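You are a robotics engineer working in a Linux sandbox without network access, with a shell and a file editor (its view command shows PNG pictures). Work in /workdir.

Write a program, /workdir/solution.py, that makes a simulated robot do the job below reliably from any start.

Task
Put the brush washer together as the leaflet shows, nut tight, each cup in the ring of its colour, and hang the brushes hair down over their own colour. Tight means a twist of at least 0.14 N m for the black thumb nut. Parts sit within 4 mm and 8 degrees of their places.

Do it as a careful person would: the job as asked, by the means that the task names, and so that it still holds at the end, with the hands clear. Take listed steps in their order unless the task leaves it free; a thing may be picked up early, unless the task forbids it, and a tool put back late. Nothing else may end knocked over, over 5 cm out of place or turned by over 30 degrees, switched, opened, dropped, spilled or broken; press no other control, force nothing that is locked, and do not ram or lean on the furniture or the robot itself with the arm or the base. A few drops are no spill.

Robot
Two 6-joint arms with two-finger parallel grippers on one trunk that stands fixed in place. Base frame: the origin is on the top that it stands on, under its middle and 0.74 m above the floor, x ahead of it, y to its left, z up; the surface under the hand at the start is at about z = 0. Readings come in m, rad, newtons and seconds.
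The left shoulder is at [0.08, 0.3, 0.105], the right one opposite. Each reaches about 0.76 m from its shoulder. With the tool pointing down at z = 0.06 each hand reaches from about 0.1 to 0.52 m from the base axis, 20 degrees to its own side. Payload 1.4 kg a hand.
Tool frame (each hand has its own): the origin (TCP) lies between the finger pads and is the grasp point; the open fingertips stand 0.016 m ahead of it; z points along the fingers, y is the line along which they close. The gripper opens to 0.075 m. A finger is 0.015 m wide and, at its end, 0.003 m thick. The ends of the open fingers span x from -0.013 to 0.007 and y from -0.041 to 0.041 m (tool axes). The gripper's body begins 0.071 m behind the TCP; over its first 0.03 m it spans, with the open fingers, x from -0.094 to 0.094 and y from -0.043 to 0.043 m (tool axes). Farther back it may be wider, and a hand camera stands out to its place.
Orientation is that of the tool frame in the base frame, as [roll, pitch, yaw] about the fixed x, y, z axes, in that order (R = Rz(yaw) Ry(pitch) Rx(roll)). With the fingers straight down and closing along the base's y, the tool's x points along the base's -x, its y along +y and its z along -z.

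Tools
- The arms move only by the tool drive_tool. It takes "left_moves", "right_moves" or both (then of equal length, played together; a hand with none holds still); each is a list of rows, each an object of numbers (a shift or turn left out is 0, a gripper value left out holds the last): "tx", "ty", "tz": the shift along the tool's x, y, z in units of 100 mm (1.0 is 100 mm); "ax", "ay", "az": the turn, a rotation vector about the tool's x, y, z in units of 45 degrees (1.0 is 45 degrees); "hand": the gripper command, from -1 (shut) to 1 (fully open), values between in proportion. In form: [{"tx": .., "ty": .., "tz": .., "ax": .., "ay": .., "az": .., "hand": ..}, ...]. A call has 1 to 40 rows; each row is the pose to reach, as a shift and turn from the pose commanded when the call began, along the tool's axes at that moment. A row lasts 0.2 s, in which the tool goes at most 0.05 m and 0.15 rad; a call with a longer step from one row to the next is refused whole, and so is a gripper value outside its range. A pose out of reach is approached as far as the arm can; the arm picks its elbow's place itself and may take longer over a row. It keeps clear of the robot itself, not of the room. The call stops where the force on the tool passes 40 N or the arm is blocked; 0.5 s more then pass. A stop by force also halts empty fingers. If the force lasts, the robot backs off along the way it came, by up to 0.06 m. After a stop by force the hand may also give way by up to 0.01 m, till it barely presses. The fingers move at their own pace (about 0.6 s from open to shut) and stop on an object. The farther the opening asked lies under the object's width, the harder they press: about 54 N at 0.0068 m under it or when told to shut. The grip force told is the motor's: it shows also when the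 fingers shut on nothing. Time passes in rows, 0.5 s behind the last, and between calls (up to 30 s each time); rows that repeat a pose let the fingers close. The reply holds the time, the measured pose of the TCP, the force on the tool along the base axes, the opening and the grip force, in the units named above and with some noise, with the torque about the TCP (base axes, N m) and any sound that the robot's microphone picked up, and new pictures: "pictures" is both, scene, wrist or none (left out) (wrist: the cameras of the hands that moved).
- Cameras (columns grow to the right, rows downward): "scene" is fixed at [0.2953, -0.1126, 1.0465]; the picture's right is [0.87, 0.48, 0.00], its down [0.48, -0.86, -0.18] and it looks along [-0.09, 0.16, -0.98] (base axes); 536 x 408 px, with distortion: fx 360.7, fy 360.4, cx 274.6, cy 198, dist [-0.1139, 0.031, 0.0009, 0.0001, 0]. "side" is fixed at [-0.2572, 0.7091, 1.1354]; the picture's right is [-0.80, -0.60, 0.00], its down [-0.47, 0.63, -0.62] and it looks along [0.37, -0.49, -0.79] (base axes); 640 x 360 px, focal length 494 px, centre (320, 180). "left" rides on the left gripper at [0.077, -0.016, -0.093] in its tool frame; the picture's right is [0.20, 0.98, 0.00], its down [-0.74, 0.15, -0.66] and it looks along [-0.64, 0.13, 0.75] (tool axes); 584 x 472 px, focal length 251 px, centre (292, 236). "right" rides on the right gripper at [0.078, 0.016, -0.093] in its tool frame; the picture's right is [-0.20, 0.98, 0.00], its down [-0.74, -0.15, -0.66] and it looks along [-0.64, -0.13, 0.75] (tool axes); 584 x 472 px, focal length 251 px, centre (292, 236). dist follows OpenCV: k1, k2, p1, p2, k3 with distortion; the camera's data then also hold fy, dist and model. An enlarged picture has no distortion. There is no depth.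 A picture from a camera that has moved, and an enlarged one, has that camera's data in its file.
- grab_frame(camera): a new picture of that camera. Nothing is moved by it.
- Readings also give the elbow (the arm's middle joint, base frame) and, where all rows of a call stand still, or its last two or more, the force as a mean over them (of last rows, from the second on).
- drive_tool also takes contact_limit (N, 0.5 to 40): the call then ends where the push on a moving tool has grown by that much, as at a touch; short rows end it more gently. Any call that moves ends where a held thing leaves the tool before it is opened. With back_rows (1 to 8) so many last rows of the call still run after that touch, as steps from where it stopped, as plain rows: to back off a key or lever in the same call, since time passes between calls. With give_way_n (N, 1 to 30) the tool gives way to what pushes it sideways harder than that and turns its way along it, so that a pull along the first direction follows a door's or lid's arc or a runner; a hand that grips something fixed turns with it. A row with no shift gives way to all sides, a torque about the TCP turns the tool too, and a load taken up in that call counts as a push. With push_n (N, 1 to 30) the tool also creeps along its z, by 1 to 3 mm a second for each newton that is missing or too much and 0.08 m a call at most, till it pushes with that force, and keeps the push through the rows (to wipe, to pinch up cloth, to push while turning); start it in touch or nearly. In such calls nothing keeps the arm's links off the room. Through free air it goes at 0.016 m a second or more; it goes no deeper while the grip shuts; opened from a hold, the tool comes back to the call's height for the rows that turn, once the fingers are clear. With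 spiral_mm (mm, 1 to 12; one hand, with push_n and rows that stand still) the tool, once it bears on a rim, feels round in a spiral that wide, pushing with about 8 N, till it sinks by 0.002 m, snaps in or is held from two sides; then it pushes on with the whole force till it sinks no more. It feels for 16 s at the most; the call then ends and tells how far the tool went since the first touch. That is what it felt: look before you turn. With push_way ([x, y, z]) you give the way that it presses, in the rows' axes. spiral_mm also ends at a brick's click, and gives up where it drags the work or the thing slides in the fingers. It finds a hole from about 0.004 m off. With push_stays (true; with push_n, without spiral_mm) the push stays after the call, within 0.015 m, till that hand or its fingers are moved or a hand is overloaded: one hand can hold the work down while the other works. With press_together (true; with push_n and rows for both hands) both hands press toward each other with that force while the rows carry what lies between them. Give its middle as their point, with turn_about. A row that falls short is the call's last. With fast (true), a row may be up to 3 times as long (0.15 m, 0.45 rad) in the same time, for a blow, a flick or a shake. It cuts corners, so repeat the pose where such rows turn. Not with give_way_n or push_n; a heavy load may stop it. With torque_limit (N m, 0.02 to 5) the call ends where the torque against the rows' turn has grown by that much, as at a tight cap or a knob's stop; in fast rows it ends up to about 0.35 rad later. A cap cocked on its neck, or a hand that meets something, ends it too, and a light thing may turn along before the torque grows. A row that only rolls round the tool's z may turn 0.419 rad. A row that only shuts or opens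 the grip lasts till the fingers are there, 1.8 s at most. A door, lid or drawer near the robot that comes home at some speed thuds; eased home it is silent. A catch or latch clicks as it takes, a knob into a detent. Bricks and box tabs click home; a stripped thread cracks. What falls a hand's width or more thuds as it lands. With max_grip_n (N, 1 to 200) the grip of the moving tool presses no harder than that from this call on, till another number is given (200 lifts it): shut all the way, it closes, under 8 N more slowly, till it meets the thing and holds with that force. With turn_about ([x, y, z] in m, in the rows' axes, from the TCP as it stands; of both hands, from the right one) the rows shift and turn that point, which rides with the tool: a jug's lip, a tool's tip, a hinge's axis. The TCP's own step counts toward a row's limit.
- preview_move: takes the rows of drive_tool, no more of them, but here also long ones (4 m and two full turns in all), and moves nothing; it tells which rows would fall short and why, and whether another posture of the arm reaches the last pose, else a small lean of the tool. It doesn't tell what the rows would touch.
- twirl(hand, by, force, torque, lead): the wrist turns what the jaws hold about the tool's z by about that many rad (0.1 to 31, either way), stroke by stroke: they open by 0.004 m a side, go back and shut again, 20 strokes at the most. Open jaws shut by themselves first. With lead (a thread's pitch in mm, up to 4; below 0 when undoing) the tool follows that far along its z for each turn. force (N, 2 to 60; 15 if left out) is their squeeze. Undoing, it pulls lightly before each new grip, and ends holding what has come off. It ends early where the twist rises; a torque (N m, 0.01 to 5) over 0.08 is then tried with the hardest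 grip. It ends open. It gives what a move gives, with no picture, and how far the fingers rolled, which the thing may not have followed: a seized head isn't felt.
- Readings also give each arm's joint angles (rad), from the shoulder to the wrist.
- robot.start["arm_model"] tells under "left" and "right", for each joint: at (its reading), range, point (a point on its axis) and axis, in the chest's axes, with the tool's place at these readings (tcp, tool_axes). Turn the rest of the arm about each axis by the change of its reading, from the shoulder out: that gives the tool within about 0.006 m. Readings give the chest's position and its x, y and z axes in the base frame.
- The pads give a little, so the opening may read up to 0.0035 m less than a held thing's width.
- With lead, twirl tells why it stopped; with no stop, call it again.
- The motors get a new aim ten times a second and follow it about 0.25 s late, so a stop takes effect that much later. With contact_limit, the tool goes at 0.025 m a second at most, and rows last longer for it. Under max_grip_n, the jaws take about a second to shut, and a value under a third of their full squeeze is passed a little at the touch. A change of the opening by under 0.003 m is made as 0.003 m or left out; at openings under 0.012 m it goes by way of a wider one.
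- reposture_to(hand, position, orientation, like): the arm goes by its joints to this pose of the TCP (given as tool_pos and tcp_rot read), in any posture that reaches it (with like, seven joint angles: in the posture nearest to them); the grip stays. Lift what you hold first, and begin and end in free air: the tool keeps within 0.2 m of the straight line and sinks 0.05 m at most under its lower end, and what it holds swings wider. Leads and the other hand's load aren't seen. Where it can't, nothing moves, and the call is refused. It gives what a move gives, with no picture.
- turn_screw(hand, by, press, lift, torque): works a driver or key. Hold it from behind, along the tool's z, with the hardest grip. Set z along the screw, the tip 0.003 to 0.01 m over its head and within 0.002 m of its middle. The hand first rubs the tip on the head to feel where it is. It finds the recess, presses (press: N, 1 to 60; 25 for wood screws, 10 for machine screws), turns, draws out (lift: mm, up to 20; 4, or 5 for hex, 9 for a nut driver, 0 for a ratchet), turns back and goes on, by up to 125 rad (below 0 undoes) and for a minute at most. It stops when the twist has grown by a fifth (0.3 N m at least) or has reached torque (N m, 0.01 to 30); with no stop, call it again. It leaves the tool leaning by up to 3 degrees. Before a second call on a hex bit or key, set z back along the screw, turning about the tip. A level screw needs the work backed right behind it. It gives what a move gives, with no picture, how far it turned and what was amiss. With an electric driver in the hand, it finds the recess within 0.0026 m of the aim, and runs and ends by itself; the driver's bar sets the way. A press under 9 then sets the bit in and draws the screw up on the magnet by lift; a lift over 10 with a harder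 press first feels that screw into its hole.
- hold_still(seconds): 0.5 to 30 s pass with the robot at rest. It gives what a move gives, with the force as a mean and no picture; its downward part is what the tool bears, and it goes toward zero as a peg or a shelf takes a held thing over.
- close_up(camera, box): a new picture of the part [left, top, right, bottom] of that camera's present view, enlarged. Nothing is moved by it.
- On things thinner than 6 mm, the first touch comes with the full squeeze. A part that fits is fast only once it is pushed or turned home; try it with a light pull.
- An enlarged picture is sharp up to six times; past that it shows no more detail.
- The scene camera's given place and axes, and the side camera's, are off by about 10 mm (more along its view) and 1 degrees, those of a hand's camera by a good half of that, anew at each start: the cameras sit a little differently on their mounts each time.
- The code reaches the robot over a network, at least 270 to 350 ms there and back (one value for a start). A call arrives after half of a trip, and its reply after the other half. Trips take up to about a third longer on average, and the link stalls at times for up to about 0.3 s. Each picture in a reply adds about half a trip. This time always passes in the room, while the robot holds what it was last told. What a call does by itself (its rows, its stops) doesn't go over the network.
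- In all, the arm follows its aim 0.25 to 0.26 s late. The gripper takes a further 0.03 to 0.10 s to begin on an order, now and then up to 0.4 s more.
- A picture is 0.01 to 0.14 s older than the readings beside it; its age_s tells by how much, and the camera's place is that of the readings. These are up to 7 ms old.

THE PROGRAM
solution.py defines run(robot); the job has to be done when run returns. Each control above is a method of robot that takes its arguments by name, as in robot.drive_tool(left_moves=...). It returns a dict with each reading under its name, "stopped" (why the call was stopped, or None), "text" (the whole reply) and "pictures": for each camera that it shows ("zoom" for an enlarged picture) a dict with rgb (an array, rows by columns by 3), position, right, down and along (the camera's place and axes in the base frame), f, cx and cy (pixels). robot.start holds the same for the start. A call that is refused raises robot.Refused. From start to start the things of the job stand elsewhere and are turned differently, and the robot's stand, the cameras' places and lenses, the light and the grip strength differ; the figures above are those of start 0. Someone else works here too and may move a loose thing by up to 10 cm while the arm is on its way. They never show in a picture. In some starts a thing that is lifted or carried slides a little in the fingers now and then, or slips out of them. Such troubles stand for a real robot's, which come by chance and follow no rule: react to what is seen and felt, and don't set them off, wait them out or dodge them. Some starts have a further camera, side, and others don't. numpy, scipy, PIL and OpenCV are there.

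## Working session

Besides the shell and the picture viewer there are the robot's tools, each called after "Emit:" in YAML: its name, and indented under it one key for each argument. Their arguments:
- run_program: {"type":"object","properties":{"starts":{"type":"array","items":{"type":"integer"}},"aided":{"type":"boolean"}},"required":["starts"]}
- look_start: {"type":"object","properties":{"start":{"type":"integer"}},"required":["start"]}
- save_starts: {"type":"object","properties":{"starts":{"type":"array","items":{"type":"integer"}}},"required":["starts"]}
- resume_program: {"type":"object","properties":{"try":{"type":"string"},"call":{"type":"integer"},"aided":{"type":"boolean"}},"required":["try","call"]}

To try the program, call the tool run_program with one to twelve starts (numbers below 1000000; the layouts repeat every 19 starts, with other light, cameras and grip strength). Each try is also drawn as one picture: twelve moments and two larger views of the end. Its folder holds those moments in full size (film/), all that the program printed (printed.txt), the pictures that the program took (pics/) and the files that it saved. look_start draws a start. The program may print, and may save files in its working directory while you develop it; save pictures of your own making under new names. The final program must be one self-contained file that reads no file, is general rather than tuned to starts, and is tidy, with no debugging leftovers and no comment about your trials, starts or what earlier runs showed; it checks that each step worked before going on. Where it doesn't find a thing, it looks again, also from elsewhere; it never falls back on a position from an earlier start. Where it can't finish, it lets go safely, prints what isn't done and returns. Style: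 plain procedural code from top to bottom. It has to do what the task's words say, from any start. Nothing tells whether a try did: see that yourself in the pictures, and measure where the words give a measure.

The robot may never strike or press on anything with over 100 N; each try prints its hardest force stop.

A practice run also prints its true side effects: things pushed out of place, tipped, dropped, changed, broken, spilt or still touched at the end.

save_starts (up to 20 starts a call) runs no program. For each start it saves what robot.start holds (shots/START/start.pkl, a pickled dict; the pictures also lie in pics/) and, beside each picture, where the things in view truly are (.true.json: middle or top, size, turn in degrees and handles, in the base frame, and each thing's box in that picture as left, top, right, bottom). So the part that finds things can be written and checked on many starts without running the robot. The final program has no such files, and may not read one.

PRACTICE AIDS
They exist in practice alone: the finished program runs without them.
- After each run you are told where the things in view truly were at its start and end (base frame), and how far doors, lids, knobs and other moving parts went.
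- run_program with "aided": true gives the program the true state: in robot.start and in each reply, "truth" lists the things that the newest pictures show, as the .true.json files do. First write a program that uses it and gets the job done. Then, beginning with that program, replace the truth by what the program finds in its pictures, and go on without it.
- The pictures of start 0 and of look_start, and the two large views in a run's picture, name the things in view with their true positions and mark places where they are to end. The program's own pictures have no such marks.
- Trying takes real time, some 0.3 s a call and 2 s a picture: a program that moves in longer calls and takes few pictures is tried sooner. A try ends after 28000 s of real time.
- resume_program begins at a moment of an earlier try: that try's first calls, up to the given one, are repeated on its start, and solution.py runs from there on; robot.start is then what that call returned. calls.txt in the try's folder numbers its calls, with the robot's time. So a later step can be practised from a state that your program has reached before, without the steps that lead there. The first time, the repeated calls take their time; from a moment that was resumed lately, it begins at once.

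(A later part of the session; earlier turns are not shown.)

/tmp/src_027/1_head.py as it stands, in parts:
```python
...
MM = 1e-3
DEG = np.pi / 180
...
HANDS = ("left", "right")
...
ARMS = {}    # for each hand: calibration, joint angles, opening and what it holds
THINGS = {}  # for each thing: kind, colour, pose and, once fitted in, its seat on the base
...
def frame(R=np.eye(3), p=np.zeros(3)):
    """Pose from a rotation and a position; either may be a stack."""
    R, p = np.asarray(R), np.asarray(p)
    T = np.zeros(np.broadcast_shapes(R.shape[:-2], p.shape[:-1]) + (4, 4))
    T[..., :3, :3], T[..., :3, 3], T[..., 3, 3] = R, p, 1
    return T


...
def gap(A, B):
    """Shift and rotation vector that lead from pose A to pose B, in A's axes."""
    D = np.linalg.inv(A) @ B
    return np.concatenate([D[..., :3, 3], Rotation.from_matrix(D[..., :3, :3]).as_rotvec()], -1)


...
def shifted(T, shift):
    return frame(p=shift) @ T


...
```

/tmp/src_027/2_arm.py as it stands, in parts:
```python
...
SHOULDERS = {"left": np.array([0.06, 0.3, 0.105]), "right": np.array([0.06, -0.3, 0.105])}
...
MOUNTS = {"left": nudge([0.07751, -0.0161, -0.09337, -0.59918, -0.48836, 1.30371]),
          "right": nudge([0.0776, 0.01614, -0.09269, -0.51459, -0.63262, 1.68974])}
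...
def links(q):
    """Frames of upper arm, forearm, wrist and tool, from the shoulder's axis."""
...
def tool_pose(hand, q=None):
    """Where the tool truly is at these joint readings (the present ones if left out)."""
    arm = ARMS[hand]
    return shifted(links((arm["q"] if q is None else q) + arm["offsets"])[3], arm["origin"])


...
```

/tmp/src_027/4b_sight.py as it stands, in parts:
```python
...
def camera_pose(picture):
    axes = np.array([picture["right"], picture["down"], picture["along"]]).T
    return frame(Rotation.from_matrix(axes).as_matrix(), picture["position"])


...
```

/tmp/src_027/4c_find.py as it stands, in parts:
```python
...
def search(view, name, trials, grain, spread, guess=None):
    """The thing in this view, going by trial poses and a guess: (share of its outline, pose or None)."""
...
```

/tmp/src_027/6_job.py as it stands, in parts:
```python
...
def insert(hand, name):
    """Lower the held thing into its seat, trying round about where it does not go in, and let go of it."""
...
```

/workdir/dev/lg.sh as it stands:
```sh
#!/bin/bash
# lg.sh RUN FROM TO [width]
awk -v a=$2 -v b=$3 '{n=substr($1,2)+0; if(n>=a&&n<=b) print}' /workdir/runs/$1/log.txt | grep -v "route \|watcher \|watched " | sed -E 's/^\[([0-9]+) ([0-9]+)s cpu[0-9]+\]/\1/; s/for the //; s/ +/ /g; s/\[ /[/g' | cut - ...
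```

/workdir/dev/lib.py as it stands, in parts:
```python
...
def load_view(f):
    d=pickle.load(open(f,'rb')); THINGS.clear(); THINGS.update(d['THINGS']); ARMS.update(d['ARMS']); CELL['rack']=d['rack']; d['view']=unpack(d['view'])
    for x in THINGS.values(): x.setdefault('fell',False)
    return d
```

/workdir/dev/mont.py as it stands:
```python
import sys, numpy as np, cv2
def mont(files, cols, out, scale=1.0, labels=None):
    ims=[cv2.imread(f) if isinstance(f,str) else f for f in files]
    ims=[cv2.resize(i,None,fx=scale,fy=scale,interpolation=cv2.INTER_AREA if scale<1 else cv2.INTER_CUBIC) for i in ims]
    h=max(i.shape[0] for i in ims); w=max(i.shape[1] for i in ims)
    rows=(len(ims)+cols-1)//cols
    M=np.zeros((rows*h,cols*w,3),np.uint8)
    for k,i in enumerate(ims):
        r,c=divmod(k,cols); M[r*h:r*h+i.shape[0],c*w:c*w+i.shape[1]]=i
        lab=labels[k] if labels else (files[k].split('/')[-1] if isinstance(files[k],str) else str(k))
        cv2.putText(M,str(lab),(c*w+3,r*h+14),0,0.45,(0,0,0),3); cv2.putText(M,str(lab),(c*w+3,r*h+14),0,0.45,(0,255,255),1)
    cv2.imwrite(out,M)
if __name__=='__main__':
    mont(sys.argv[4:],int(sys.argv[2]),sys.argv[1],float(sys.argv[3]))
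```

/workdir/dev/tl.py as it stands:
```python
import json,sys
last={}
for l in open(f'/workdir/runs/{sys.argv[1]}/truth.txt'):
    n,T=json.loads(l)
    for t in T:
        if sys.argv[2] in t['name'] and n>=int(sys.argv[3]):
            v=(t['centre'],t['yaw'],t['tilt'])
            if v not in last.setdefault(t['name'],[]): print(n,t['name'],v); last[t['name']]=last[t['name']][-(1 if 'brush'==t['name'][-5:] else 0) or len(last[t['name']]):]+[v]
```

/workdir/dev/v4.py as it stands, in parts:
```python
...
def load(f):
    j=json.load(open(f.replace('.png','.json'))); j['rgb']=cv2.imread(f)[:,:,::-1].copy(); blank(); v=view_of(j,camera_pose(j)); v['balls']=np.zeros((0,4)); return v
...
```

```bash
cd /workdir; dev/lg.sh 027_start23 66 200 200 | grep -v blocked | head -70; dev/lg.sh 027_start23 66 200 200 | grep blocked | awk 'NR%3==1'
```

```text
66 seen base 0.93 moved [0.7 -0.1 0.1] [0.1 -0.1 -0.1] err[0.7 -1.1 0.6] tilt0
67 checked blue cup 2 0.76 [-0.2 0.4 -0. 0.5] rel[0.7 0.1 -0.6] tilt0
67 MARK fit in the red cup
72 seen red cup 0.82 moved [-5.6 -5.2 -4.8] [-0. -0. 0.] err[-6.8 -8.9 -5.3] tilt0
75 gripped red cup right 53.50 [1.4 0.7 1.4 -0.1 0.3 -0.2] tilt/lean [12. 0.]
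77 held red cup 1 0.76 [-4.5 0.3 7.3 0. -0. 0. ] rel[-7.5 -5.8 -5.5] tilt0 mytilt 0.44
77 MARK holding red cup
80 seen base 0.79 moved [-4.6 -3.3 -3.1] [0.6 -0.2 0.3] err[-4. -4.6 -2.4] tilt0
81 held red cup 2 0.88 [-0.8 0.3 1. 0.5 1.1 -0. ] rel[-0.2 -1.1 0.9] tilt1 mytilt 0.70
81 over red cup [2.3 5.6 -10.1 0.2 0.7 0.3]
87 seen base 0.87 moved [0.1 -1.4 0.3] [0.4 -0. -0.1] err[-3.9 -6.1 -2.1] tilt0
90 held red cup 3 0.74 [0.4 0.1 0.2 -0.1 -5.1 -0. ] rel[0.1 -0.6 1. ] tilt7 mytilt 5.33
90 over red cup [3.9 -0.5 7.4 1.3 -5.2 -0.1]
92 seen base 0.82 moved [0.7 -0.6 0.3] [0.2 -0.1 -0.2] err[-3.3 -6.8 -1.8] tilt0
94 held red cup 3 0.83 [0.1 -0. -0. 0.2 -0.4 -0. ] rel[0.2 -0.5 0.4] tilt2 mytilt 0.68
94 over red cup [1.6 -0.3 8.9 0.7 -0. -0.1]
96 seen base 0.82 moved [-0.2 -0. -0.6] [0.2 -0. -0.1] err[-3.5 -6.9 -2.5] tilt0
98 held red cup 3 0.84 [0.1 -0. -0.1 0.1 -0.3 -0. ] rel[0.1 -0.7 0.2] tilt2 mytilt 0.24
98 over red cup [2.7 -1.2 7.2 0.2 -0.1 0. ]
128 TROUBLE red cup the red cup does not go into its seat
128 MARK fit in the red cup
129 MARK holding red cup
133 seen base 0.93 moved [3.5 3.1 2.9] [-1. 0.2 0.1] err[0. -3.5 0.4] tilt0
136 held red cup 3 0.88 [0.2 0.1 1.4 -0.7 -10.1 -0. ] rel[0.4 -0. -0.4] tilt13 mytilt 10.79
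136 over red cup [11.9 3.9 -4.2 0.5 -10.8 0.1]
138 seen base 0.90 moved [-1.8 -0.6 0.2] [-0.4 0.2 0.3] err[-1.7 -4. 0.7] tilt0
140 held red cup 3 0.90 [0.1 0.1 -0.3 0.4 -1.3 -0. ] rel[0.4 -0. -0.1] tilt3 mytilt 1.44
140 over red cup [3.2 -1.7 5.5 0.4 -1.4 0.2]
146 seen base 0.90 moved [0.1 0.2 -0. ] [0. 0. -0.1] err[-1.7 -3.8 0.7] tilt0
148 held red cup 3 0.88 [0.4 0. 0.2 -0.2 -7.6 -0. ] rel[0.2 -0. -0.2] tilt8 mytilt 7.11
148 over red cup [5.1 0.2 7.1 1.6 -6.9 -0.3]
152 seen base 0.92 moved [1.1 -1.7 0.3] [-0.2 0.1 -0.1] err[-0.6 -5.4 1. ] tilt0
154 held red cup 3 0.90 [0.3 0.1 0.3 -0.1 -6.1 -0. ] rel[0.2 0.1 -0.8] tilt6 mytilt 5.33
154 over red cup [4.6 -1.3 6.4 1.3 -5.2 -0.3]
158 seen base 0.91 moved [-1. -0.2 0.8] [-0.2 0.1 0.1] err[-1.5 -5.5 1.8] tilt0
160 held red cup 3 0.93 [0.3 -0.1 0.1 -0.1 -1.3 -0. ] rel[0.4 -0.6 -0.9] tilt2 mytilt 1.03
160 over red cup [0.7 -0.1 9.1 0.6 -0.9 -0.1]
161 stop right None F [-0.1 0.4 1.4] lag [8.1 35.3 21.6 -39.5 -22. 18.3] ['right hand out of reach, approached as far as the arm can: row 1 (row 1: the arm would meet the other arm; short by 0.009 m a
162 stop right None F [0.5 -1.5 1.9] lag [-1.8 14.3 -27.3 13.4 -22.2 5. ] ['right hand out of reach, approached as far as the arm can: row 2 (row 2: the arm would meet the other arm; short by 0.004 m 
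163 stop right None F [0.8 0.7 0.9] lag [6.2 36.5 18.8 -38.8 -22.2 17. ] ['right hand out of reach, approached as far as the arm can: row 1 (row 1: the arm would meet the other arm; short by 0.007 m a
164 stop right None F [0.2 -0.9 1.8] lag [10.2 18. -33.8 29.9 -21.4 22.4] ['right hand out of reach, approached as far as the arm can: row 2 (row 2: the arm would meet the other arm; short by 0.004 m 
165 stop right None F [1.3 0.4 1.3] lag [10.2 39.9 12.3 -32.1 -21.4 22.4] ['right hand out of reach, approached as far as the arm can: row 1 (row 1: the arm would meet the other arm; short by 0.007 m 
166 stop right None F [0. -0.2 1.8] lag [-0.2 -9.5 3.1 5.8 -22.5 5.5] ['right hand out of reach, approached as far as the arm can: row 2 (row 2: the arm would meet the other arm; short by 0.005 m and 
167 stop right None F [0.7 0.2 1.4] lag [7.3 28.7 31.3 -44.9 -20.5 17.8] ['right hand out of reach, approached as far as the arm can: row 1 (row 1: the arm would meet the other arm; short by 0.008 m a
168 stop right None F [0.6 -0.1 1.7] lag [6.6 18. -35.4 25.8 -20.6 16.7] ['right hand out of reach, approached as far as the arm can: row 1 (row 1: the arm would meet the other arm; short by 0.006 m a
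169 stop right None F [0.5 -0.3 0.8] lag [6.6 39.6 10.4 -35.6 -20.6 16.7] ['right hand out of reach, approached as far as the arm can: row 1 (row 1: the arm would meet the other arm; short by 0.006 m 
170 stop right None F [0.7 -1.2 2. ] lag [11.7 -4.1 -7.8 24.8 -19.6 23.5] ['right hand out of reach, approached as far as the arm can: row 2 (row 2: the arm would meet the other arm; short by 0.005 m 
171 stop right None F [0.6 0.6 1.2] lag [11.7 34. 20.4 -35.5 -19.6 23.5] ['right hand out of reach, approached as far as the arm can: row 1 (row 1: the arm would meet the other arm; short by 0.008 m a
172 stop right None F [0.3 -0.2 1.8] lag [-3.3 -6.9 -2.8 6.3 -21. 2.2] ['right hand out of reach, approached as far as the arm can: row 1 (row 1: the arm would meet the other arm; short by 0.003 m and
173 stop right None F [0.3 -0.1 1.5] lag [0.9 30.7 25.8 -43.6 -21. 14.5] ['right hand out of reach, approached as far as the arm can: row 1 (row 1: the arm would meet the other arm; short by 0.007 m a
174 stop right None F [-0.4 -3.2 1.3] lag [12. 22.3 -43.2 32.3 -20. 23.5] ['right hand out of reach, approached as far as the arm can: row 1 (row 1: the arm would meet the other arm; short by 0.004 m 
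175 stop right None F [0.3 -1. 1.5] lag [11. 42.5 -12.1 -29.8 -20.2 22.3] ['right hand out of reach, approached as far as the arm can: row 1 (row 1: the arm would meet the other arm; short by 0.006 m 
176 stop right None F [0.7 -1. 0.7] lag [11. -11.5 6. 6. -20.2 22.2] ['right hand out of reach, approached as far as the arm can: row 1 (row 1: the arm would meet the other arm; short by 0.003 m and 0
177 stop right None F [0.8 -1.4 2.1] lag [11.2 26.1 34.2 -43.6 -20.1 22.5] ['right hand out of reach, approached as far as the arm can: row 1 (row 1: the arm would meet the other arm; short by 0.007 m
178 stop right None F [0.6 -1.1 0.1] lag [-10.1 16.2 -35.5 21.4 -2.9 -13.5] ['right hand out of reach, approached as far as the arm can: row 3 (row 3: the arm would meet the other arm; short by 0.008 
179 stop right None F [1.8 -1.3 -0.4] lag [-10.1 37.4 1.2 -38.4 13.1 -13.5] ['right hand out of reach, approached as far as the arm can: row 1 (row 1: the arm would meet the other arm; short by 0.007 
180 stop right None F [-0.6 -2.1 0.3] lag [9.1 4.5 -3. 4.9 7.6 12.4] ['right hand out of reach, approached as far as the arm can: row 3 (row 3: the arm would meet the other arm; short by 0.007 m and 0
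181 stop right None F [0.5 -2.6 -0.8] lag [9.1 27.7 45.1 -60.3 -0.4 12.4] ['right hand out of reach, approached as far as the arm can: row 1 (row 1: the arm would meet the other arm; short by 0.009 m 
183 stop right None F [0. -0.6 1.7] lag [-4. 13.5 67.4 -76.9 -10.4 -4.5] ['right hand out of reach, approached as far as the arm can: row 2 (row 2: the arm would meet the other arm; short by 0.005 m a
185 stop right None F [-1.4 2.2 0.6] lag [5.9 32.6 6.2 -38. 17.3 9.7] ['right hand out of reach, approached as far as the arm can: row 1 (row 1: the arm would meet the other arm; short by 0.008 m and 
186 stop right None F [0.4 1.1 1.8] lag [11.2 -18.4 4.2 5.4 18.8 19.4] ['right hand out of reach, approached as far as the arm can: row 2 (row 2: the arm would meet the other arm; short by 0.006 m and
187 stop right None F [0.1 0.9 2.2] lag [11.4 19. 32.5 -44.1 18.8 19.7] ['right hand out of reach, approached as far as the arm can: row 1 (row 1: the arm would meet the other arm; short by 0.01 m and
189 stop right None F [-2.1 4.1 3.5] lag [-5.6 17. 30.7 -49.8 23. -6.7] ['right hand out of reach, approached as far as the arm can: row 1 (row 1: the arm would meet the other arm; short by 0.006 m an
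190 TROUBLE red cup the red cup does not go into its seat
190 MARK fit in the red cup
190 TROUBLE red cup there is no free way to the pose
190 MARK fit in the red cup
190 MARK holding red cup
190 TROUBLE red cup there is no free way to the pose
190 MARK fit in the red cup
99 blocked red cup -3.00 [-0.9 3.4 6.8] [-1.2 -2.1 2.3]
105 blocked red cup -3.00 [0.1 0.8 6.4] [0.8 1.5 5.8]
111 blocked red cup -3.00 [0.4 1. 6.1] [-1.1 -0.2 3.7]
117 blocked red cup -3.00 [-0.7 2.8 7.3] [-0.3 -1.2 3.8]
123 blocked red cup -3.00 [-1.4 2.7 8.8] [1. 0.4 5.5]
161 blocked red cup -3.00 [0.4 -1. 10.3] [-0.1 0.4 1.4]
167 blocked red cup -3.00 [0.5 -1.3 10. ] [0.7 0.2 1.4]
173 blocked red cup -3.00 [0.6 -1.5 9.6] [0.3 -0.1 1.5]
179 blocked red cup -3.00 [-0.4 -1.3 11.3] [1.8 -1.3 -0.4]
185 blocked red cup -3.00 [1.9 -1.7 9.5] [-1.4 2.2 0.6]
```

```bash
cd /workdir; cat > dev/rp.py <<'E'
import sys,re
run,a,b,hand=sys.argv[1],int(sys.argv[2]),int(sys.argv[3]),sys.argv[4]
t=open(f'/workdir/runs/{run}/replies.txt').read()
for m in re.finditer(r'^(\d+) (\w+) (\{.*?\}) \n(.*?)(?=^\d+ \w+ \{|\Z)',t,re.S|re.M):
    n=int(m[1])
    if a<=n<=b and m[2] not in('close_up','grab_frame'):
        g=lambda k:(re.search(k+r': (.*)',m[4]) or [0,''])[1]
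        extra=[l[:200] for l in m[4].split('\n') if re.search('reach|stopped|sound',l)]
        print(n,m[3][:40],g(hand+'_tool_pos'),g(hand+'_joint angles'),g(hand+'_ft_force'),g(hand+'_width'),*extra)
E
python3 dev/rp.py 027_start23 78 104 right; python3 dev/tl.py 027_start23 "red cup" 78 | head -20
```

```text
78 {'right_moves': 40} [0.2805, 0.1062, 0.0974] [0.899, 0.599, 0.0, 1.22, 1.196, 1.344, 1.688] [0.7, 0.4, -0.2] 0.0535
79 {'right_moves': 3} [0.2619, 0.1077, 0.072] [0.942, 0.614, 0.0, 1.283, 1.178, 1.363, 1.808] [-0.8, -0.4, -0.8] 0.0535
82 {'right_moves': 2} [0.2584, 0.1055, 0.0558] [0.948, 0.613, 0.0, 1.347, 1.122, 1.368, 1.81] [1.8, 2.0, 2.9] 0.0535
83 {'right_moves': 1} [0.2564, 0.1048, 0.0564] [0.953, 0.611, 0.0, 1.347, 1.129, 1.374, 1.812] [-0.1, -0.3, -1.9] 0.0535
84 {'right_moves': 1} [0.2556, 0.1065, 0.0538] [0.955, 0.611, 0.0, 1.36, 1.112, 1.368, 1.813] [1.7, 1.9, 0.7] 0.0535
85 {'right_moves': 2} [0.257, 0.1033, 0.0569] [0.949, 0.611, 0.0, 1.346, 1.138, 1.372, 1.815] [0.9, 1.1, -2.2] 0.0533
86 {'right_moves': 1} [0.2573, 0.1048, 0.055] [0.951, 0.613, 0.0, 1.353, 1.124, 1.374, 1.813] [1.1, 0.8, 1.1] 0.0535
88 {'left_moves': 29} [0.2564, 0.105, 0.055] [0.953, 0.611, 0.0, 1.353, 1.122, 1.375, 1.813] [2.0, 1.7, 0.1] 0.0533
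91 {'right_moves': 2} [0.2581, 0.1043, 0.0539] [0.918, 0.593, 0.0, 1.419, 1.051, 1.281, 1.784] [3.0, 2.9, 0.0] 0.0533
95 {'right_moves': 2} [0.2578, 0.1033, 0.0551] [0.913, 0.593, 0.0, 1.414, 1.063, 1.274, 1.784] [-1.2, -2.5, -0.3] 0.0533
99 {'right_moves': 3} [0.2573, 0.1066, 0.0498] [0.916, 0.6, 0.0, 1.429, 1.03, 1.265, 1.785] [-1.2, -2.1, 2.3] 0.0533
100 {'right_moves': 3} [0.258, 0.1044, 0.0526] [0.913, 0.6, 0.0, 1.415, 1.054, 1.269, 1.782] [-1.8, -0.9, -1.2] 0.0533
101 {'right_moves': 4} [0.2584, 0.1046, 0.0494] [0.909, 0.602, 0.0, 1.429, 1.035, 1.26, 1.778] [-0.2, -0.6, 4.3] 0.0533
102 {'right_moves': 3} [0.2571, 0.1053, 0.0521] [0.915, 0.599, 0.0, 1.422, 1.047, 1.265, 1.791] [2.5, 3.2, -1.1] 0.0533
103 {'right_moves': 4} [0.2562, 0.1055, 0.0495] [0.916, 0.597, 0.0, 1.44, 1.026, 1.26, 1.787] [2.2, 0.5, 4.9] 0.0533
104 {'right_moves': 3} [0.2583, 0.1042, 0.053] [0.911, 0.597, 0.0, 1.422, 1.047, 1.265, 1.782] [1.3, 2.8, -1.7] 0.0533
```

```bash
cd /workdir; ls shots; cat > /tmp/a.py <<'E'
import sys,os; sys.path.insert(0,'/workdir/dev')
from lib import *
for s in sorted(os.listdir('/workdir/shots'),key=int):
    d=pickle.load(open(f'/workdir/shots/{s}/start.pkl','rb')); out=[]
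    for h in HANDS:
        T=frame(Rotation.from_euler('xyz',d[h+'_tcp_rot']).as_matrix(),d[h+'_tool_pos'])
        out+=[gap(MOUNTS[h],np.linalg.inv(T)@camera_pose(d['pictures'][h]))/([MM]*3+[DEG]*3)]
    print(s,*np.round(out,1), d['chest position'])
E
timeout 100 python3 /tmp/a.py; ls runs/027_start23/pics | head -30; python3 - <<'E'
import json,glob
for f in sorted(glob.glob('/workdir/runs/027_start23/pics/*.json'))[:3]: print(f, open(f).read()[:600])
E
```

```text
0
1
10
11
12
13
14
15
16
17
18
2
3
4
5
6
7
8
9
0 [-0.3  0.2  0.1  0.  -0.   0.1] [ 0.5 -0.2  0.1 -0.1 -0.   0.1] [-0.0, 0.0001, 0.1048]
1 [ 0.   0.1 -0.1  0.1  0.1  0. ] [ 0.2  0.7  0.3  0.1  0.  -0. ] [0.0, -0.0001, 0.1051]
2 [-0.1  0.5  0.4  0.   0.  -0. ] [ 0.2 -0.4 -0.4  0.  -0.1 -0.1] [0.0001, -0.0001, 0.1051]
3 [-0.2  0.  -0.3  0.1  0.1  0.1] [ 0.9 -0.   0.2  0.2  0.   0. ] [0.0, 0.0003, 0.1051]
4 [-0.1 -2.7 -0.2  0.  -0.  -0.1] [ 0.8  0.4  0.4 -0.   0.  -0. ] [0.0001, -0.0, 0.105]
5 [ 0.4  0.4  0.3 -0.  -0.1 -0. ] [-0.7  0.1 -0.2  0.   0.   0. ] [0.0003, 0.0001, 0.105]
6 [ 0.3  0.2  0.3 -0.1 -0.   0.1] [-0.6 -0.1 -0.  -0.1 -0.1 -0. ] [0.0001, -0.0001, 0.105]
7 [ 0.2  0.6 -0.   0.   0.   0. ] [-0.5 -0.3 -0.2 -0.   0.  -0. ] [-0.0, -0.0001, 0.105]
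8 [-0.5 -0.3 -0.4  0.1  0.1 -0.1] [0.4 0.3 0.5 0.1 0.1 0. ] [0.0001, -0.0001, 0.1051]
9 [-0.3 -0.1  0.1 -0.  -0.1 -0. ] [ 0.3 -0.2 -0.5 -0.1 -0.   0. ] [0.0, 0.0001, 0.1052]
10 [-0.3  0.6  0.4 -0.  -0.2 -0.1] [-0.1 -0.7 -0.2 -0.2 -0.2 -0. ] [0.0001, 0.0, 0.1048]
11 [-0.1  0.4  0.1  0.   0.1 -0. ] [ 0.4 -0.3 -0.2 -0.   0.2 -0. ] [-0.0, -0.0, 0.105]
12 [ 0.4 -0.1 -0.1  0.   0.  -0.1] [-0.8  0.4  0.4 -0.   0.  -0.1] [0.0, -0.0002, 0.1051]
13 [ 0.1 -0.2 -0.4  0.1 -0.2  0.1] [ 0.2  0.3  0.1  0.  -0.1  0.1] [-0.0002, -0.0002, 0.1051]
14 [ 0.   0.2 -0.   0.   0.2 -0.1] [-1.   0.1 -0.4  0.1  0.1  0. ] [0.0, 0.0001, 0.105]
15 [-0.  -0.2 -0.3 -0.  -0.1  0. ] [0.3 0.4 0.7 0.  0.  0. ] [0.0, -0.0, 0.1051]
16 [ 0.7  0.2  0.3 -0.1  0.1  0.1] [-0.6 -0.1 -0.3  0.   0.1  0. ] [-0.0001, 0.0, 0.105]
17 [-0.2  0.3  0.   0.  -0.  -0. ] [-0.2 -0.3 -0.4 -0.  -0.1 -0. ] [0.0, 0.0, 0.105]
18 [-0.1 -0.1 -0.1 -0.1 -0.   0. ] [ 0.4 -0.2  0.2 -0.1 -0.1  0. ] [0.0001, 0.0001, 0.105]
000_left.json
000_left.png
000_right.json
000_right.png
000_scene.json
000_scene.png
000_side.json
000_side.png
006_zoom.json
006_zoom.png
007_zoom.json
007_zoom.png
009_zoom.json
009_zoom.png
010_zoom.json
010_zoom.png
011_zoom.json
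011_zoom.png
012_zoom.json
012_zoom.png
013_zoom.json
013_zoom.png
014_zoom.json
014_zoom.png
015_zoom.json
015_zoom.png
018_zoom.json
018_zoom.png
020_zoom.json
020_zoom.png
/workdir/runs/027_start23/pics/000_left.json {"position": [0.322, 0.2794, 0.199], "right": [-0.2043, 0.9789, -0.0048], "down": [0.7461, 0.1588, 0.6466], "along": [0.6338, 0.1285, -0.7628], "f": 250.8, "cx": 292.0, "cy": 236.0, "age_s": 0.04}
/workdir/runs/027_start23/pics/000_right.json {"position": [0.3269, -0.2807, 0.2095], "right": [0.2052, 0.9787, 0.0015], "down": [0.7558, -0.1595, 0.635], "along": [0.6217, -0.1292, -0.7725], "f": 250.8, "cx": 292.0, "cy": 236.0, "age_s": 0.027}
/workdir/runs/027_start23/pics/000_scene.json {"position": [0.0006, -0.1291, 1.0645], "right": [0.6362, -0.7715, 0.0], "down": [-0.7535, -0.6214, -0.2148], "along": [0.1657, 0.1367, -0.9767], "f": 419.7, "cx": 274.6, "cy": 198.0, "fy": 419.4, "dist": [-0.1139, 0.031, 0.0009, 0.0001, 0], "model": "radial", "age_s": 0.04}
```

```bash
cd /workdir; dev/lg.sh 027_start23 94 101 200; ls runs/027_start23/s009*; cat > /tmp/a.py <<'E'
import sys,os; sys.path.insert(0,'/workdir/dev')
from lib import *
for f in sorted(glob.glob('/workdir/runs/027_start23/s00[789]*held0*'))+sorted(glob.glob('/workdir/runs/027_start23/s0128*')):
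    d=load_view(f); a=ARMS['right']; T=tool_pose('right')
    print(f[-20:],'q',a['q'],'tool',T[:3,3]/MM,'cup',(T@a['grip'])[:3,3]/MM,'base',THINGS['base']['pose'][:3,3]/MM,THINGS['base']['pose'][:3,2], 'seat',(THINGS['base']['pose']@THINGS['red cup']['seat'])[:3,3]/MM)
    print('   ',[(t['name'],t['centre'],t['tilt']) for t in d.get('truth',[]) if t['name'] in('red cup',) or 'base' in t['name']])
E
timeout 100 python3 /tmp/a.py
```

```text
94 held red cup 3 0.83 [0.1 -0. -0. 0.2 -0.4 -0. ] rel[0.2 -0.5 0.4] tilt2 mytilt 0.68
94 over red cup [1.6 -0.3 8.9 0.7 -0. -0.1]
96 seen base 0.82 moved [-0.2 -0. -0.6] [0.2 -0. -0.1] err[-3.5 -6.9 -2.5] tilt0
98 held red cup 3 0.84 [0.1 -0. -0.1 0.1 -0.3 -0. ] rel[0.1 -0.7 0.2] tilt2 mytilt 0.24
98 over red cup [2.7 -1.2 7.2 0.2 -0.1 0. ]
99 blocked red cup -3.00 [-0.9 3.4 6.8] [-1.2 -2.1 2.3]
101 blocked red cup -3.00 [0.1 1.4 6.4] [-0.2 -0.6 4.3]
runs/027_start23/s0090_held0.pkl
runs/027_start23/s0090_held1.pkl
runs/027_start23/s0090_held2.pkl
runs/027_start23/s0092_seen.pkl
runs/027_start23/s0094_held0.pkl
runs/027_start23/s0094_held1.pkl
runs/027_start23/s0094_held2.pkl
runs/027_start23/s0096_seen.pkl
runs/027_start23/s0098_held0.pkl
runs/027_start23/s0098_held1.pkl
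runs/027_start23/s0098_held2.pkl
rt23/s0077_held0.pkl q [ 0.63  0.33  1.63  1.25 -0.18 -1.21] tool [ 359.42 -178.95   91.22] cup [ 359.12 -178.37   51.37] base [281.65  53.81   0.64] [0. 0. 1.] seat [259.61 100.93  12.56]
    [('brush washer base', [0.281, 0.055, 0.018], 0)]
rt23/s0081_held0.pkl q [0.94 0.61 1.32 1.15 0.21 1.8 ] tool [263.53  93.14  63.54] cup [261.25  96.22  30.98] base [277.06  50.53  -2.44] [-0.   -0.01  1.  ] seat [254.74  97.42   9.85]
    [('brush washer base', [0.281, 0.055, 0.018], 0)]
rt23/s0090_held0.pkl q [0.95 0.61 1.39 1.09 0.2  1.81] tool [257.49  89.59  46.87] cup [254.87  93.55  15.18] base [277.14  49.12  -2.12] [-0.   -0.01  1.  ] seat [254.84  95.95  10.46]
    [('brush washer base', [0.281, 0.055, 0.018], 0)]
rt23/s0094_held0.pkl q [0.91 0.59 1.45 1.02 0.29 1.78] tool [258.62  89.33  45.1 ] cup [255.96  93.93  14.06] base [277.79  48.5   -1.85] [-0.01 -0.02  1.  ] seat [255.65  95.36  10.87]
    [('brush washer base', [0.281, 0.055, 0.018], 0)]
rt23/s0098_held0.pkl q [0.91 0.59 1.44 1.03 0.3  1.78] tool [258.28  88.17  46.4 ] cup [255.49  92.57  15.33] base [277.61  48.49  -2.47] [-0.01 -0.02  1.  ] seat [255.53  95.34  10.37]
    [('brush washer base', [0.281, 0.055, 0.018], 0)]
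23/s0128_trouble.pkl q [0.92 0.59 1.39 1.1  0.29 1.79] tool [255.61  90.46  59.35] cup [252.76  94.2   28.1 ] base [277.61  48.49  -2.47] [-0.01 -0.02  1.  ] seat [255.53  95.34  10.37]
    []
```

```bash
cd /workdir; head -30 runs/027_start23/calls.txt | cut -c1-200; cat > /tmp/a.py <<'E'
import sys,os,re; sys.path.insert(0,'/workdir/dev')
from lib import *
run=sys.argv[1]
t=open(f'/workdir/runs/{run}/replies.txt').read()
last={}
for m in re.finditer(r'^(\d+) (\w+) (\{.*?\}) \n(.*?)(?=^\d+ \w+ \{|\Z)',t,re.S|re.M):
    n=int(m[1])
    if n>int(sys.argv[2]): break
    g=lambda k:eval(re.search(k+r': (.*)',m[4])[1])
    if m[2]=='close_up':
        h=eval(m[3])['camera']
        f=f'/workdir/runs/{run}/pics/{n:03d}_zoom.json'
        if h=='scene' or not os.path.exists(f): continue
        p=json.load(open(f))
        print(n,h,gap(MOUNTS[h],np.linalg.inv(last[h])@camera_pose(p))/([MM]*3+[DEG]*3), 'dz',(camera_pose(p)@np.linalg.inv(MOUNTS[h])-last[h])[:3,3]/MM)
    elif 'left_tool_pos' in m[4]:
        for h in HANDS: last[h]=frame(Rotation.from_euler('xyz',g(h+'_tcp_rot')).as_matrix(),g(h+'_tool_pos'))
E
timeout 100 python3 /tmp/a.py 027_start23 100
```

```text
1 1.0 s reposture_to
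2 5.9 s drive_tool
3 7.0 s reposture_to
4 10.3 s drive_tool
5 10.7 s close_up
6 11.4 s close_up
7 12.1 s close_up
8 12.8 s close_up
9 13.6 s close_up
10 14.2 s close_up
11 14.9 s close_up
12 15.6 s close_up
13 16.2 s close_up
14 32.4 s drive_tool
15 32.8 s close_up
16 34.7 s drive_tool
17 35.1 s close_up
18 41.5 s drive_tool
19 41.8 s close_up
20 45.8 s drive_tool
21 46.2 s close_up
22 53.0 s drive_tool
23 53.4 s close_up
24 60.7 s drive_tool
25 61.2 s close_up
26 65.1 s drive_tool
27 65.5 s close_up
28 72.5 s drive_tool
29 72.8 s close_up
30 75.2 s drive_tool
15 left [ 279.87  290.07 -952.32   43.67   36.48  -99.64] dz [  48.04 -705.34  772.4 ]
23 left [ -53.42  -20.14   44.58   -4.56   60.37 -151.22] dz [ 74.22  57.09 -48.39]
25 left [148.09  71.43  66.45  16.98 -34.9   -4.37] dz [54.33 78.22 13.1 ]
31 right [ 182.58 -348.04 -393.77  -19.62   48.31  -32.01] dz [   6.11  606.27 -131.88]
33 right [ 109.17 -250.04 -285.71   -5.59   83.78  -31.94] dz [ -11.72  523.09 -100.68]
47 left [-210.05  115.3   217.17  -42.9    65.59  -48.3 ] dz [200.43  -0.19 -12.3 ]
55 left [-142.74  202.81  205.69   10.86  109.17  -60.02] dz [-138.38  -23.82   28.1 ]
58 left [   8.09  923.97 -370.42   54.68   -4.42   -2.49] dz [-301.46 -143.74  865.3 ]
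61 right [309.31  54.17 219.06  46.55 -57.44  22.34] dz [-232.43  142.11  -34.46]
67 right [304.52  52.21 218.4   46.01 -57.39  21.98] dz [-226.8   142.21  -35.39]
77 right [-40.67 253.09 200.24  -4.68  77.67 -96.94] dz [-40.75 203.79 -27.55]
92 right [ -70.28  368.88  125.37   -9.32   70.37 -137.53] dz [ 113.48 -265.61   45.12]
98 right [ -77.88  365.24  134.32   -9.96   70.45 -137.58] dz [ 107.32 -269.65   35.35]
```

```bash
cd /workdir; cat > /tmp/a.py <<'E'
import sys,os,re; sys.path.insert(0,'/workdir/dev')
from lib import *
for run in sys.argv[1:]:
  t=open(f'/workdir/runs/{run}/replies.txt').read()
  last={}; out={h:[] for h in HANDS}
  for m in re.finditer(r'^(\d+) (\w+) (\{.*?\}) \n(.*?)(?=^\d+ \w+ \{|\Z)',t,re.S|re.M):
    n=int(m[1])
    if n>200: break
    g=lambda k:eval(re.search(k+r': (.*)',m[4])[1])
    if m[2]=='close_up':
        h=eval(m[3])['camera']
        f=glob.glob(f'/workdir/runs/{run}/s{n:04d}_*.pkl')
        if h=='scene' or not f: continue
        q=pickle.load(open(f[0],'rb'))['ARMS'][h]['q']; T=shifted(links(q)[3],SHOULDERS[h])
        out[h].append(gap(last[h],T)/([MM]*3+[DEG]*3))
    elif 'left_tool_pos' in m[4]:
        for h in HANDS: last[h]=frame(Rotation.from_euler('xyz',g(h+'_tcp_rot')).as_matrix(),g(h+'_tool_pos'))
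  print(run,*[(np.median(out[h],0).round(1),np.std(out[h],0).round(1)) for h in HANDS])
E
timeout 300 python3 /tmp/a.py 027_start23 027_start22 027_start24 027_start8; ls runs/027_start23; 
```

```text
027_start23 (array([ 0.2,  0.5, -0. , -0. ,  0. ,  0. ]), array([0.4, 0.5, 0.1, 0. , 0. , 0. ])) (array([-5.9, -1.4,  5.6, -0. , -0. , -0. ]), array([0.9, 0.4, 0.3, 0.1, 0. , 0.1]))
027_start22 (array([ 0.7, -0.4,  0.8, -0.1,  0.1, -0.1]), array([0.4, 0.3, 0.2, 0.1, 0.1, 0.1])) (array([ 0.3,  0.6,  0.3, -0.1,  0.1,  0. ]), array([0.4, 0.3, 0.3, 0. , 0. , 0. ]))
027_start24 (array([ 0.2, -0. ,  0. , -0. , -0. , -0.1]), array([0.4, 0.3, 0.2, 0. , 0. , 0. ])) (array([-0.1, -0.3,  0.2,  0. , -0. , -0.1]), array([0.3, 0.7, 0.4, 0.1, 0.1, 0. ]))
027_start8 (array([-0. , -0.4, -0.1, -0. ,  0. , -0. ]), array([0.5, 0.3, 0.2, 0. , 0.1, 0. ])) (array([-0.4, -0.3,  0.4, -0. ,  0. , -0. ]), array([0.4, 0.3, 0.3, 0. , 0.1, 0. ]))
calls.txt
cands.txt
ck0045.pkl
ck0052.pkl
ck0067.pkl
ck0077.pkl
ck0128.pkl
ck0129.pkl
ck0190.pkl
film
film.png
log.txt
pics
printed.txt
replies.txt
s0013_survey.pkl
s0047_seen.pkl
s0052_held0.pkl
s0055_seen.pkl
s0058_held0.pkl
s0058_held1.pkl
s0058_held2.pkl
s0060_seen.pkl
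s0062_held0.pkl
s0062_held1.pkl
s0062_held2.pkl
s0066_seen.pkl
s0067_check0.pkl
s0067_check1.pkl
s0072_seen.pkl
s0077_held0.pkl
s0080_seen.pkl
s0081_held0.pkl
s0081_held1.pkl
s0087_seen.pkl
s0090_held0.pkl
s0090_held1.pkl
s0090_held2.pkl
s0092_seen.pkl
s0094_held0.pkl
s0094_held1.pkl
s0094_held2.pkl
s0096_seen.pkl
s0098_held0.pkl
s0098_held1.pkl
s0098_held2.pkl
s0128_trouble.pkl
s0133_seen.pkl
s0136_held0.pkl
s0136_held1.pkl
s0136_held2.pkl
s0138_seen.pkl
s0140_held0.pkl
s0140_held1.pkl
s0140_held2.pkl
s0146_seen.pkl
s0148_held0.pkl
s0148_held1.pkl
s0148_held2.pkl
s0152_seen.pkl
s0154_held0.pkl
s0154_held1.pkl
s0154_held2.pkl
s0158_seen.pkl
s0160_held0.pkl
s0160_held1.pkl
s0160_held2.pkl
s0190_trouble.pkl
solution.py
truth.txt
v0013_survey.jpg
v0017_fingers.jpg
v0019_solve.jpg
v0021_solve.jpg
v0023_solve.jpg
v0025_solve.jpg
v0027_solve.jpg
v0033_fingers.jpg
v0035_solve.jpg
v0037_solve.jpg
v0039_solve.jpg
v0041_solve.jpg
v0043_solve.jpg
v0047_seen_blue_cup.jpg
v0052_held0_blue_cup.jpg
v0055_seen_base.jpg
v0058_held0_blue_cup.jpg
v0058_held1_blue_cup.jpg
v0058_held2_blue_cup.jpg
v0060_seen_base.jpg
v0062_held0_blue_cup.jpg
v0062_held1_blue_cup.jpg
v0062_held2_blue_cup.jpg
v0066_seen_base.jpg
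v0067_check0_blue_cup.jpg
v0067_check1_blue_cup.jpg
v0072_seen_red_cup.jpg
v0077_held0_red_cup.jpg
v0080_seen_base.jpg
v0081_held0_red_cup.jpg
v0081_held1_red_cup.jpg
v0087_seen_base.jpg
v0090_held0_red_cup.jpg
v0090_held1_red_cup.jpg
v0090_held2_red_cup.jpg
v0092_seen_base.jpg
v0094_held0_red_cup.jpg
v0094_held1_red_cup.jpg
v0094_held2_red_cup.jpg
v0096_seen_base.jpg
v0098_held0_red_cup.jpg
v0098_held1_red_cup.jpg
v0098_held2_red_cup.jpg
v0128_trouble.jpg
v0133_seen_base.jpg
v0136_held0_red_cup.jpg
v0136_held1_red_cup.jpg
v0136_held2_red_cup.jpg
v0138_seen_base.jpg
v0140_held0_red_cup.jpg
v0140_held1_red_cup.jpg
v0140_held2_red_cup.jpg
v0146_seen_base.jpg
v0148_held0_red_cup.jpg
v0148_held1_red_cup.jpg
v0148_held2_red_cup.jpg
v0152_seen_base.jpg
v0154_held0_red_cup.jpg
v0154_held1_red_cup.jpg
v0154_held2_red_cup.jpg
v0158_seen_base.jpg
v0160_held0_red_cup.jpg
v0160_held1_red_cup.jpg
v0160_held2_red_cup.jpg
v0190_trouble.jpg
```

Emit:
save_starts:
  starts: [19,20,21,23,25,26,27,28,29,30,131,532,1033,7034,20035,99036,400037,812338,999939,65040]

```text
shots/19: start.pkl, pics/000_scene.true.json, pics/000_right.true.json, pics/000_left.true.json, pics/000_side.true.json
shots/20: start.pkl, pics/000_scene.true.json, pics/000_right.true.json, pics/000_left.true.json, pics/000_side.true.json
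shots/21: start.pkl, pics/000_scene.true.json, pics/000_right.true.json, pics/000_left.true.json, pics/000_side.true.json
shots/23: start.pkl, pics/000_scene.true.json, pics/000_right.true.json, pics/000_left.true.json, pics/000_side.true.json
shots/25: start.pkl, pics/000_scene.true.json, pics/000_right.true.json, pics/000_left.true.json, pics/000_side.true.json
shots/26: start.pkl, pics/000_scene.true.json, pics/000_right.true.json, pics/000_left.true.json, pics/000_side.true.json
shots/27: start.pkl, pics/000_scene.true.json, pics/000_right.true.json, pics/000_left.true.json, pics/000_side.true.json
shots/28: start.pkl, pics/000_scene.true.json, pics/000_right.true.json, pics/000_left.true.json, pics/000_side.true.json
shots/29: start.pkl, pics/000_scene.true.json, pics/000_right.true.json, pics/000_left.true.json, pics/000_side.true.json
shots/30: start.pkl, pics/000_scene.true.json, pics/000_right.true.json, pics/000_left.true.json, pics/000_side.true.json
shots/131: start.pkl, pics/000_scene.true.json, pics/000_right.true.json, pics/000_left.true.json, pics/000_side.true.json
shots/532: start.pkl, pics/000_scene.true.json, pics/000_right.true.json, pics/000_left.true.json, pics/000_side.true.json
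shots/1033: start.pkl, pics/000_scene.true.json, pics/000_right.true.json, pics/000_left.true.json, pics/000_side.true.json
shots/7034: start.pkl, pics/000_scene.true.json, pics/000_right.true.json, pics/000_left.true.json, pics/000_side.true.json
shots/20035: start.pkl, pics/000_scene.true.json, pics/000_right.true.json, pics/000_left.true.json, pics/000_side.true.json
shots/99036: start.pkl, pics/000_scene.true.json, pics/000_right.true.json, pics/000_left.true.json, pics/000_side.true.json
shots/400037: start.pkl, pics/000_scene.true.json, pics/000_right.true.json, pics/000_left.true.json, pics/000_side.true.json
shots/812338: start.pkl, pics/000_scene.true.json, pics/000_right.true.json, pics/000_left.true.json, pics/000_side.true.json
shots/999939: start.pkl, pics/000_scene.true.json, pics/000_right.true.json, pics/000_left.true.json, pics/000_side.true.json
shots/65040: start.pkl, pics/000_scene.true.json, pics/000_right.true.json, pics/000_left.true.json, pics/000_side.true.json
```

```bash
cd /workdir; grep -h " fingers " runs/027_start*/log.txt | sed -E 's/^\[[^]]*\]//; s/ +/ /g'; grep -A6 "^15 close_up" runs/027_start23/replies.txt | cut -c1-400
```

```text
 fingers left 0.88 [-6.1 -1.1 3.6 -0.3 -0.4 -0.1]
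 fingers right 0.97 [-2.9 4.2 1.2 0.3 -0.3 -0.2]
 fingers left 0.94 [-7.8 -7.6 -5.5 0.2 -0.5 0. ]
 fingers right 0.94 [ 8.3 -0.9 -0.9 0.4 0.2 -0.4]
 fingers left 0.87 [-2.1 1.7 -4. -0.1 0. -0.2]
 fingers right 0.96 [ 0.5 7. -4.1 0.1 0.1 0.1]
 fingers left 0.98 [-4.5 0.7 -0.4 -0.1 -0.1 0.1]
 fingers right 0.97 [-2.3 -2.2 -3.4 0.3 -0.1 -0.1]
 fingers left 0.97 [ 8.9 -1.2 -5.9 -0.1 0.2 -0.2]
 fingers right 0.98 [ 6.5 1.4 -1.1 -0. -0.1 0.3]
 fingers left 0.94 [ 2.4 2.7 -8.4 -0.2 -0.3 0.1]
 fingers right 0.95 [ 0.9 -6.4 -2.4 -0. -0.2 -0.1]
 fingers left 0.98 [ 1.6 0.1 -2.5 -0.4 0. 0.4]
 fingers right 0.98 [2.9 0.7 9.2 0.6 0.6 0.2]
 TROUBLE second blue brush the fingers met something on their way down to the second blue brush
 fingers left 0.98 [ 1.8 1.8 7.4 -0.2 -0.1 -0.2]
 fingers right 0.90 [-3. -4.1 1.8 0.1 -0.1 -0. ]
 fingers left 0.96 [-5.1 6.2 1.6 -0.3 -0.2 0.1]
 fingers right 0.98 [-9. -2.5 10.1 -0.4 -0.6 0.3]
 fingers left 0.89 [ 1.2 -3. -9.9 0.1 -0.1 0.1]
 fingers right 0.96 [-6.3 4.4 0.7 0.2 -0.1 -0.3]
 TROUBLE first yellow brush the fingers met something on their way down to the first yellow brush
 fingers left 0.94 [-0.5 3.8 -2.1 -0.4 -0.1 0.2]
 fingers right 0.94 [ 0.1 7.5 -4.2 0.1 0. -0. ]
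 fingers left 0.96 [-3.5 0.8 0. 0.1 -0.4 0.1]
 fingers right 0.94 [ 6.7 -3.1 -7.1 0.2 -0.1 0.1]
 TROUBLE blue cup the fingers met something on their way down to the blue cup
 TROUBLE blue cup the fingers met something on their way down to the blue cup
 TROUBLE blue cup the fingers met something on their way down to the blue cup
 TROUBLE blue cup the fingers met something on their way down to the blue cup
 TROUBLE blue cup the fingers met something on their way down to the blue cup
 TROUBLE blue cup the fingers met something on their way down to the blue cup
 TROUBLE blue cup the fingers met something on their way down to the blue cup
 TROUBLE blue cup the fingers met something on their way down to the blue cup
 TROUBLE blue cup the fingers met something on their way down to the blue cup
 TROUBLE blue cup the fingers met something on their way down to the blue cup
 TROUBLE blue cup the fingers met something on their way down to the blue cup
15 close_up {'camera': 'left', 'box': [58.57736197838429, 55.07423681484775, 525.7773619783843, 432.67423681484775]} 
 1.25 times; it has an f, cx and cy of its own
16 drive_tool {'left_moves': 2, 'max_grip_n': 200} 
 clock: 34.7
left_tool_pos: [-0.0262, 0.5938, 0.173]
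left_tcp_rot: [3.137, 0.18, -1.295]
left_ft_force: [-0.6, 0.4, 0.7]
```

```bash
cd /workdir; cat > /tmp/a.py <<'E'
import sys,os; sys.path.insert(0,'/workdir/dev')
from lib import *
for s in sorted(os.listdir('/workdir/shots'),key=int):
    if int(s)<19 and s not in('0','4'): continue
    d=pickle.load(open(f'/workdir/shots/{s}/start.pkl','rb')); out=[]
    for h in HANDS:
        T=frame(Rotation.from_euler('xyz',d[h+'_tcp_rot']).as_matrix(),d[h+'_tool_pos'])
        out+=[gap(MOUNTS[h],np.linalg.inv(T)@camera_pose(d['pictures'][h]))/([MM]*3+[DEG]*3)]
    P=d['pictures']
    print(s,*np.round(out,1), [(c,P[c]['rgb'].shape[:2],round(P[c]['f'])) for c in P], np.round(P['scene']['position'],2))
E
timeout 100 python3 /tmp/a.py | sed -E 's/ +/ /g'
```

```text
0 [-0.3 0.2 0.1 0. -0. 0.1] [ 0.5 -0.2 0.1 -0.1 -0. 0.1] [('scene', (408, 536), 361), ('right', (472, 584), 251), ('left', (472, 584), 251), ('side', (360, 640), 494)] [ 0.3 -0.11 1.05]
4 [-0.1 -2.7 -0.2 0. -0. -0.1] [ 0.8 0.4 0.4 -0. 0. -0. ] [('scene', (408, 536), 418), ('right', (472, 584), 251), ('left', (472, 584), 251), ('side', (360, 640), 494)] [-0.06 -0.16 1.04]
19 [-0.4 0.5 0.3 0. -0. 0.1] [ 0. -0.9 -0.3 -0. -0. 0. ] [('scene', (408, 536), 398), ('right', (472, 584), 251), ('left', (472, 584), 251), ('side', (360, 640), 430)] [ 0.01 -0.17 1. ]
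20 [ 0.2 -0.2 -0.4 0.1 -0. -0. ] [-0.5 0.3 0.4 0.1 -0.1 -0.1] [('scene', (408, 536), 459), ('right', (472, 584), 251), ('left', (472, 584), 251), ('side', (360, 640), 467)] [ 0.16 -0.04 1.06]
21 [ 0.4 0. 0.1 -0.1 -0.1 0. ] [-1. 0.2 0. -0. 0. 0. ] [('scene', (408, 536), 504), ('right', (472, 584), 251), ('left', (472, 584), 251), ('side', (360, 640), 494)] [-0.05 -0.22 1.33]
23 [-0.8 0.3 0.4 -0. 0.1 0.1] [ 0.4 -0.8 7.5 -0. 0. 0.1] [('scene', (408, 536), 420), ('right', (472, 584), 251), ('left', (472, 584), 251), ('side', (360, 640), 494)] [ 0. -0.13 1.06]
25 [-0. -0.1 -0.1 0. 0. 0.1] [ 0.1 0.8 0. 0.1 -0. 0. ] [('scene', (408, 536), 473), ('right', (472, 584), 251), ('left', (472, 584), 251), ('side', (360, 640), 494)] [ 0.06 -0.16 0.99]
26 [ 0.7 -0.1 -0.2 0. 0. -0.1] [-0.5 0.3 0.8 0. 0. -0.1] [('scene', (408, 536), 504), ('right', (472, 584), 251), ('left', (472, 584), 251), ('side', (360, 640), 458)] [-0.15 0.06 1.39]
27 [-0.5 0. -0.2 0. 0. -0.1] [ 0. 0.2 0.4 -0.1 0. -0. ] [('scene', (408, 536), 425), ('right', (472, 584), 251), ('left', (472, 584), 251), ('side', (360, 640), 494)] [ 0.15 -0.18 0.99]
28 [ 0.3 -0.2 0.1 -0.1 0.1 0. ] [-0.6 0.5 0. -0. 0. 0.1] [('scene', (408, 536), 439), ('right', (472, 584), 251), ('left', (472, 584), 251), ('side', (360, 640), 494)] [ 0.12 -0.21 0.97]
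29 [-0.4 0.2 -0.3 -0. -0. 0.1] [ 1. 0. -0.2 -0.1 -0. 0. ] [('scene', (408, 536), 466), ('right', (472, 584), 251), ('left', (472, 584), 251), ('side', (360, 640), 494)] [ 0.07 -0.12 1.06]
30 [-0. 0.2 0. -0.1 -0. -0. ] [ 0.6 0.1 -0.1 -0.1 0. -0.1] [('scene', (408, 536), 393), ('right', (472, 584), 251), ('left', (472, 584), 251), ('side', (360, 640), 494)] [ 0.03 -0.15 1.03]
131 [-0.8 0. -0.3 -0.1 0. -0. ] [ 0.9 -0.4 -0. -0.1 0.1 0. ] [('scene', (408, 536), 478), ('right', (472, 584), 251), ('left', (472, 584), 251), ('side', (360, 640), 369)] [ 0.09 -0.14 1.02]
532 [ 0.7 0. -0.2 0.2 -0. -0. ] [-0.8 0.4 0.3 0.1 0.1 -0. ] [('scene', (408, 536), 421), ('right', (472, 584), 251), ('left', (472, 584), 251), ('side', (360, 640), 494)] [ 0.21 -0.07 1.06]
1033 [-0.1 0.3 0.2 0. -0.1 0. ] [-0.1 0. -0.7 0.1 0. 0.1] [('scene', (408, 536), 372), ('right', (472, 584), 251), ('left', (472, 584), 251), ('side', (360, 640), 492)] [0.09 0.22 1.09]
7034 [-0.2 -0.4 -0.3 0. 0.1 0. ] [ 0.8 0.2 0.4 -0. 0. -0. ] [('scene', (408, 536), 393), ('right', (472, 584), 251), ('left', (472, 584), 251), ('side', (360, 640), 491)] [ 0.05 -0.06 1.08]
20035 [-0.4 0.7 0. 0. 0.1 0. ] [-0.1 -0.5 -0.3 0. -0. 0. ] [('scene', (408, 536), 409), ('right', (472, 584), 251), ('left', (472, 584), 251), ('side', (360, 640), 494)] [ 0.32 -0.09 1.03]
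65040 [ 0.7 0.4 0.3 0. -0.1 -0. ] [-0.7 0.4 0.4 0. -0.1 -0.1] [('scene', (408, 536), 448), ('right', (472, 584), 251), ('left', (472, 584), 251), ('side', (360, 640), 469)] [-0.09 0.12 1.03]
99036 [-0.2 0.2 0.2 -0. 0. 0.1] [-0.1 -0.5 -0.3 0. 0.1 0.1] [('scene', (408, 536), 373), ('right', (472, 584), 251), ('left', (472, 584), 251), ('side', (360, 640), 494)] [ 0.32 -0.05 1.03]
400037 [ 0.2 0.3 0.3 0. -0.1 0. ] [-0.5 -0.1 -0. -0. -0.1 0.1] [('scene', (408, 536), 399), ('right', (472, 584), 251), ('left', (472, 584), 251), ('side', (360, 640), 331)] [ 0.09 -0.13 1.05]
812338 [-0.2 -0.2 -0.2 0. -0.1 0. ] [0.5 0.4 2.1 0.1 0.1 0. ] [('scene', (408, 536), 366), ('right', (472, 584), 251), ('left', (472, 584), 251), ('side', (360, 640), 494)] [-0.03 -0.11 1.03]
999939 [-0.3 0.1 0.2 -0. 0.1 0. ] [ 0. -0.4 -0.4 0.1 0.1 0. ] [('scene', (408, 536), 504), ('right', (472, 584), 251), ('left', (472, 584), 251), ('side', (360, 640), 441)] [-0.19 -0.01 1.36]
```

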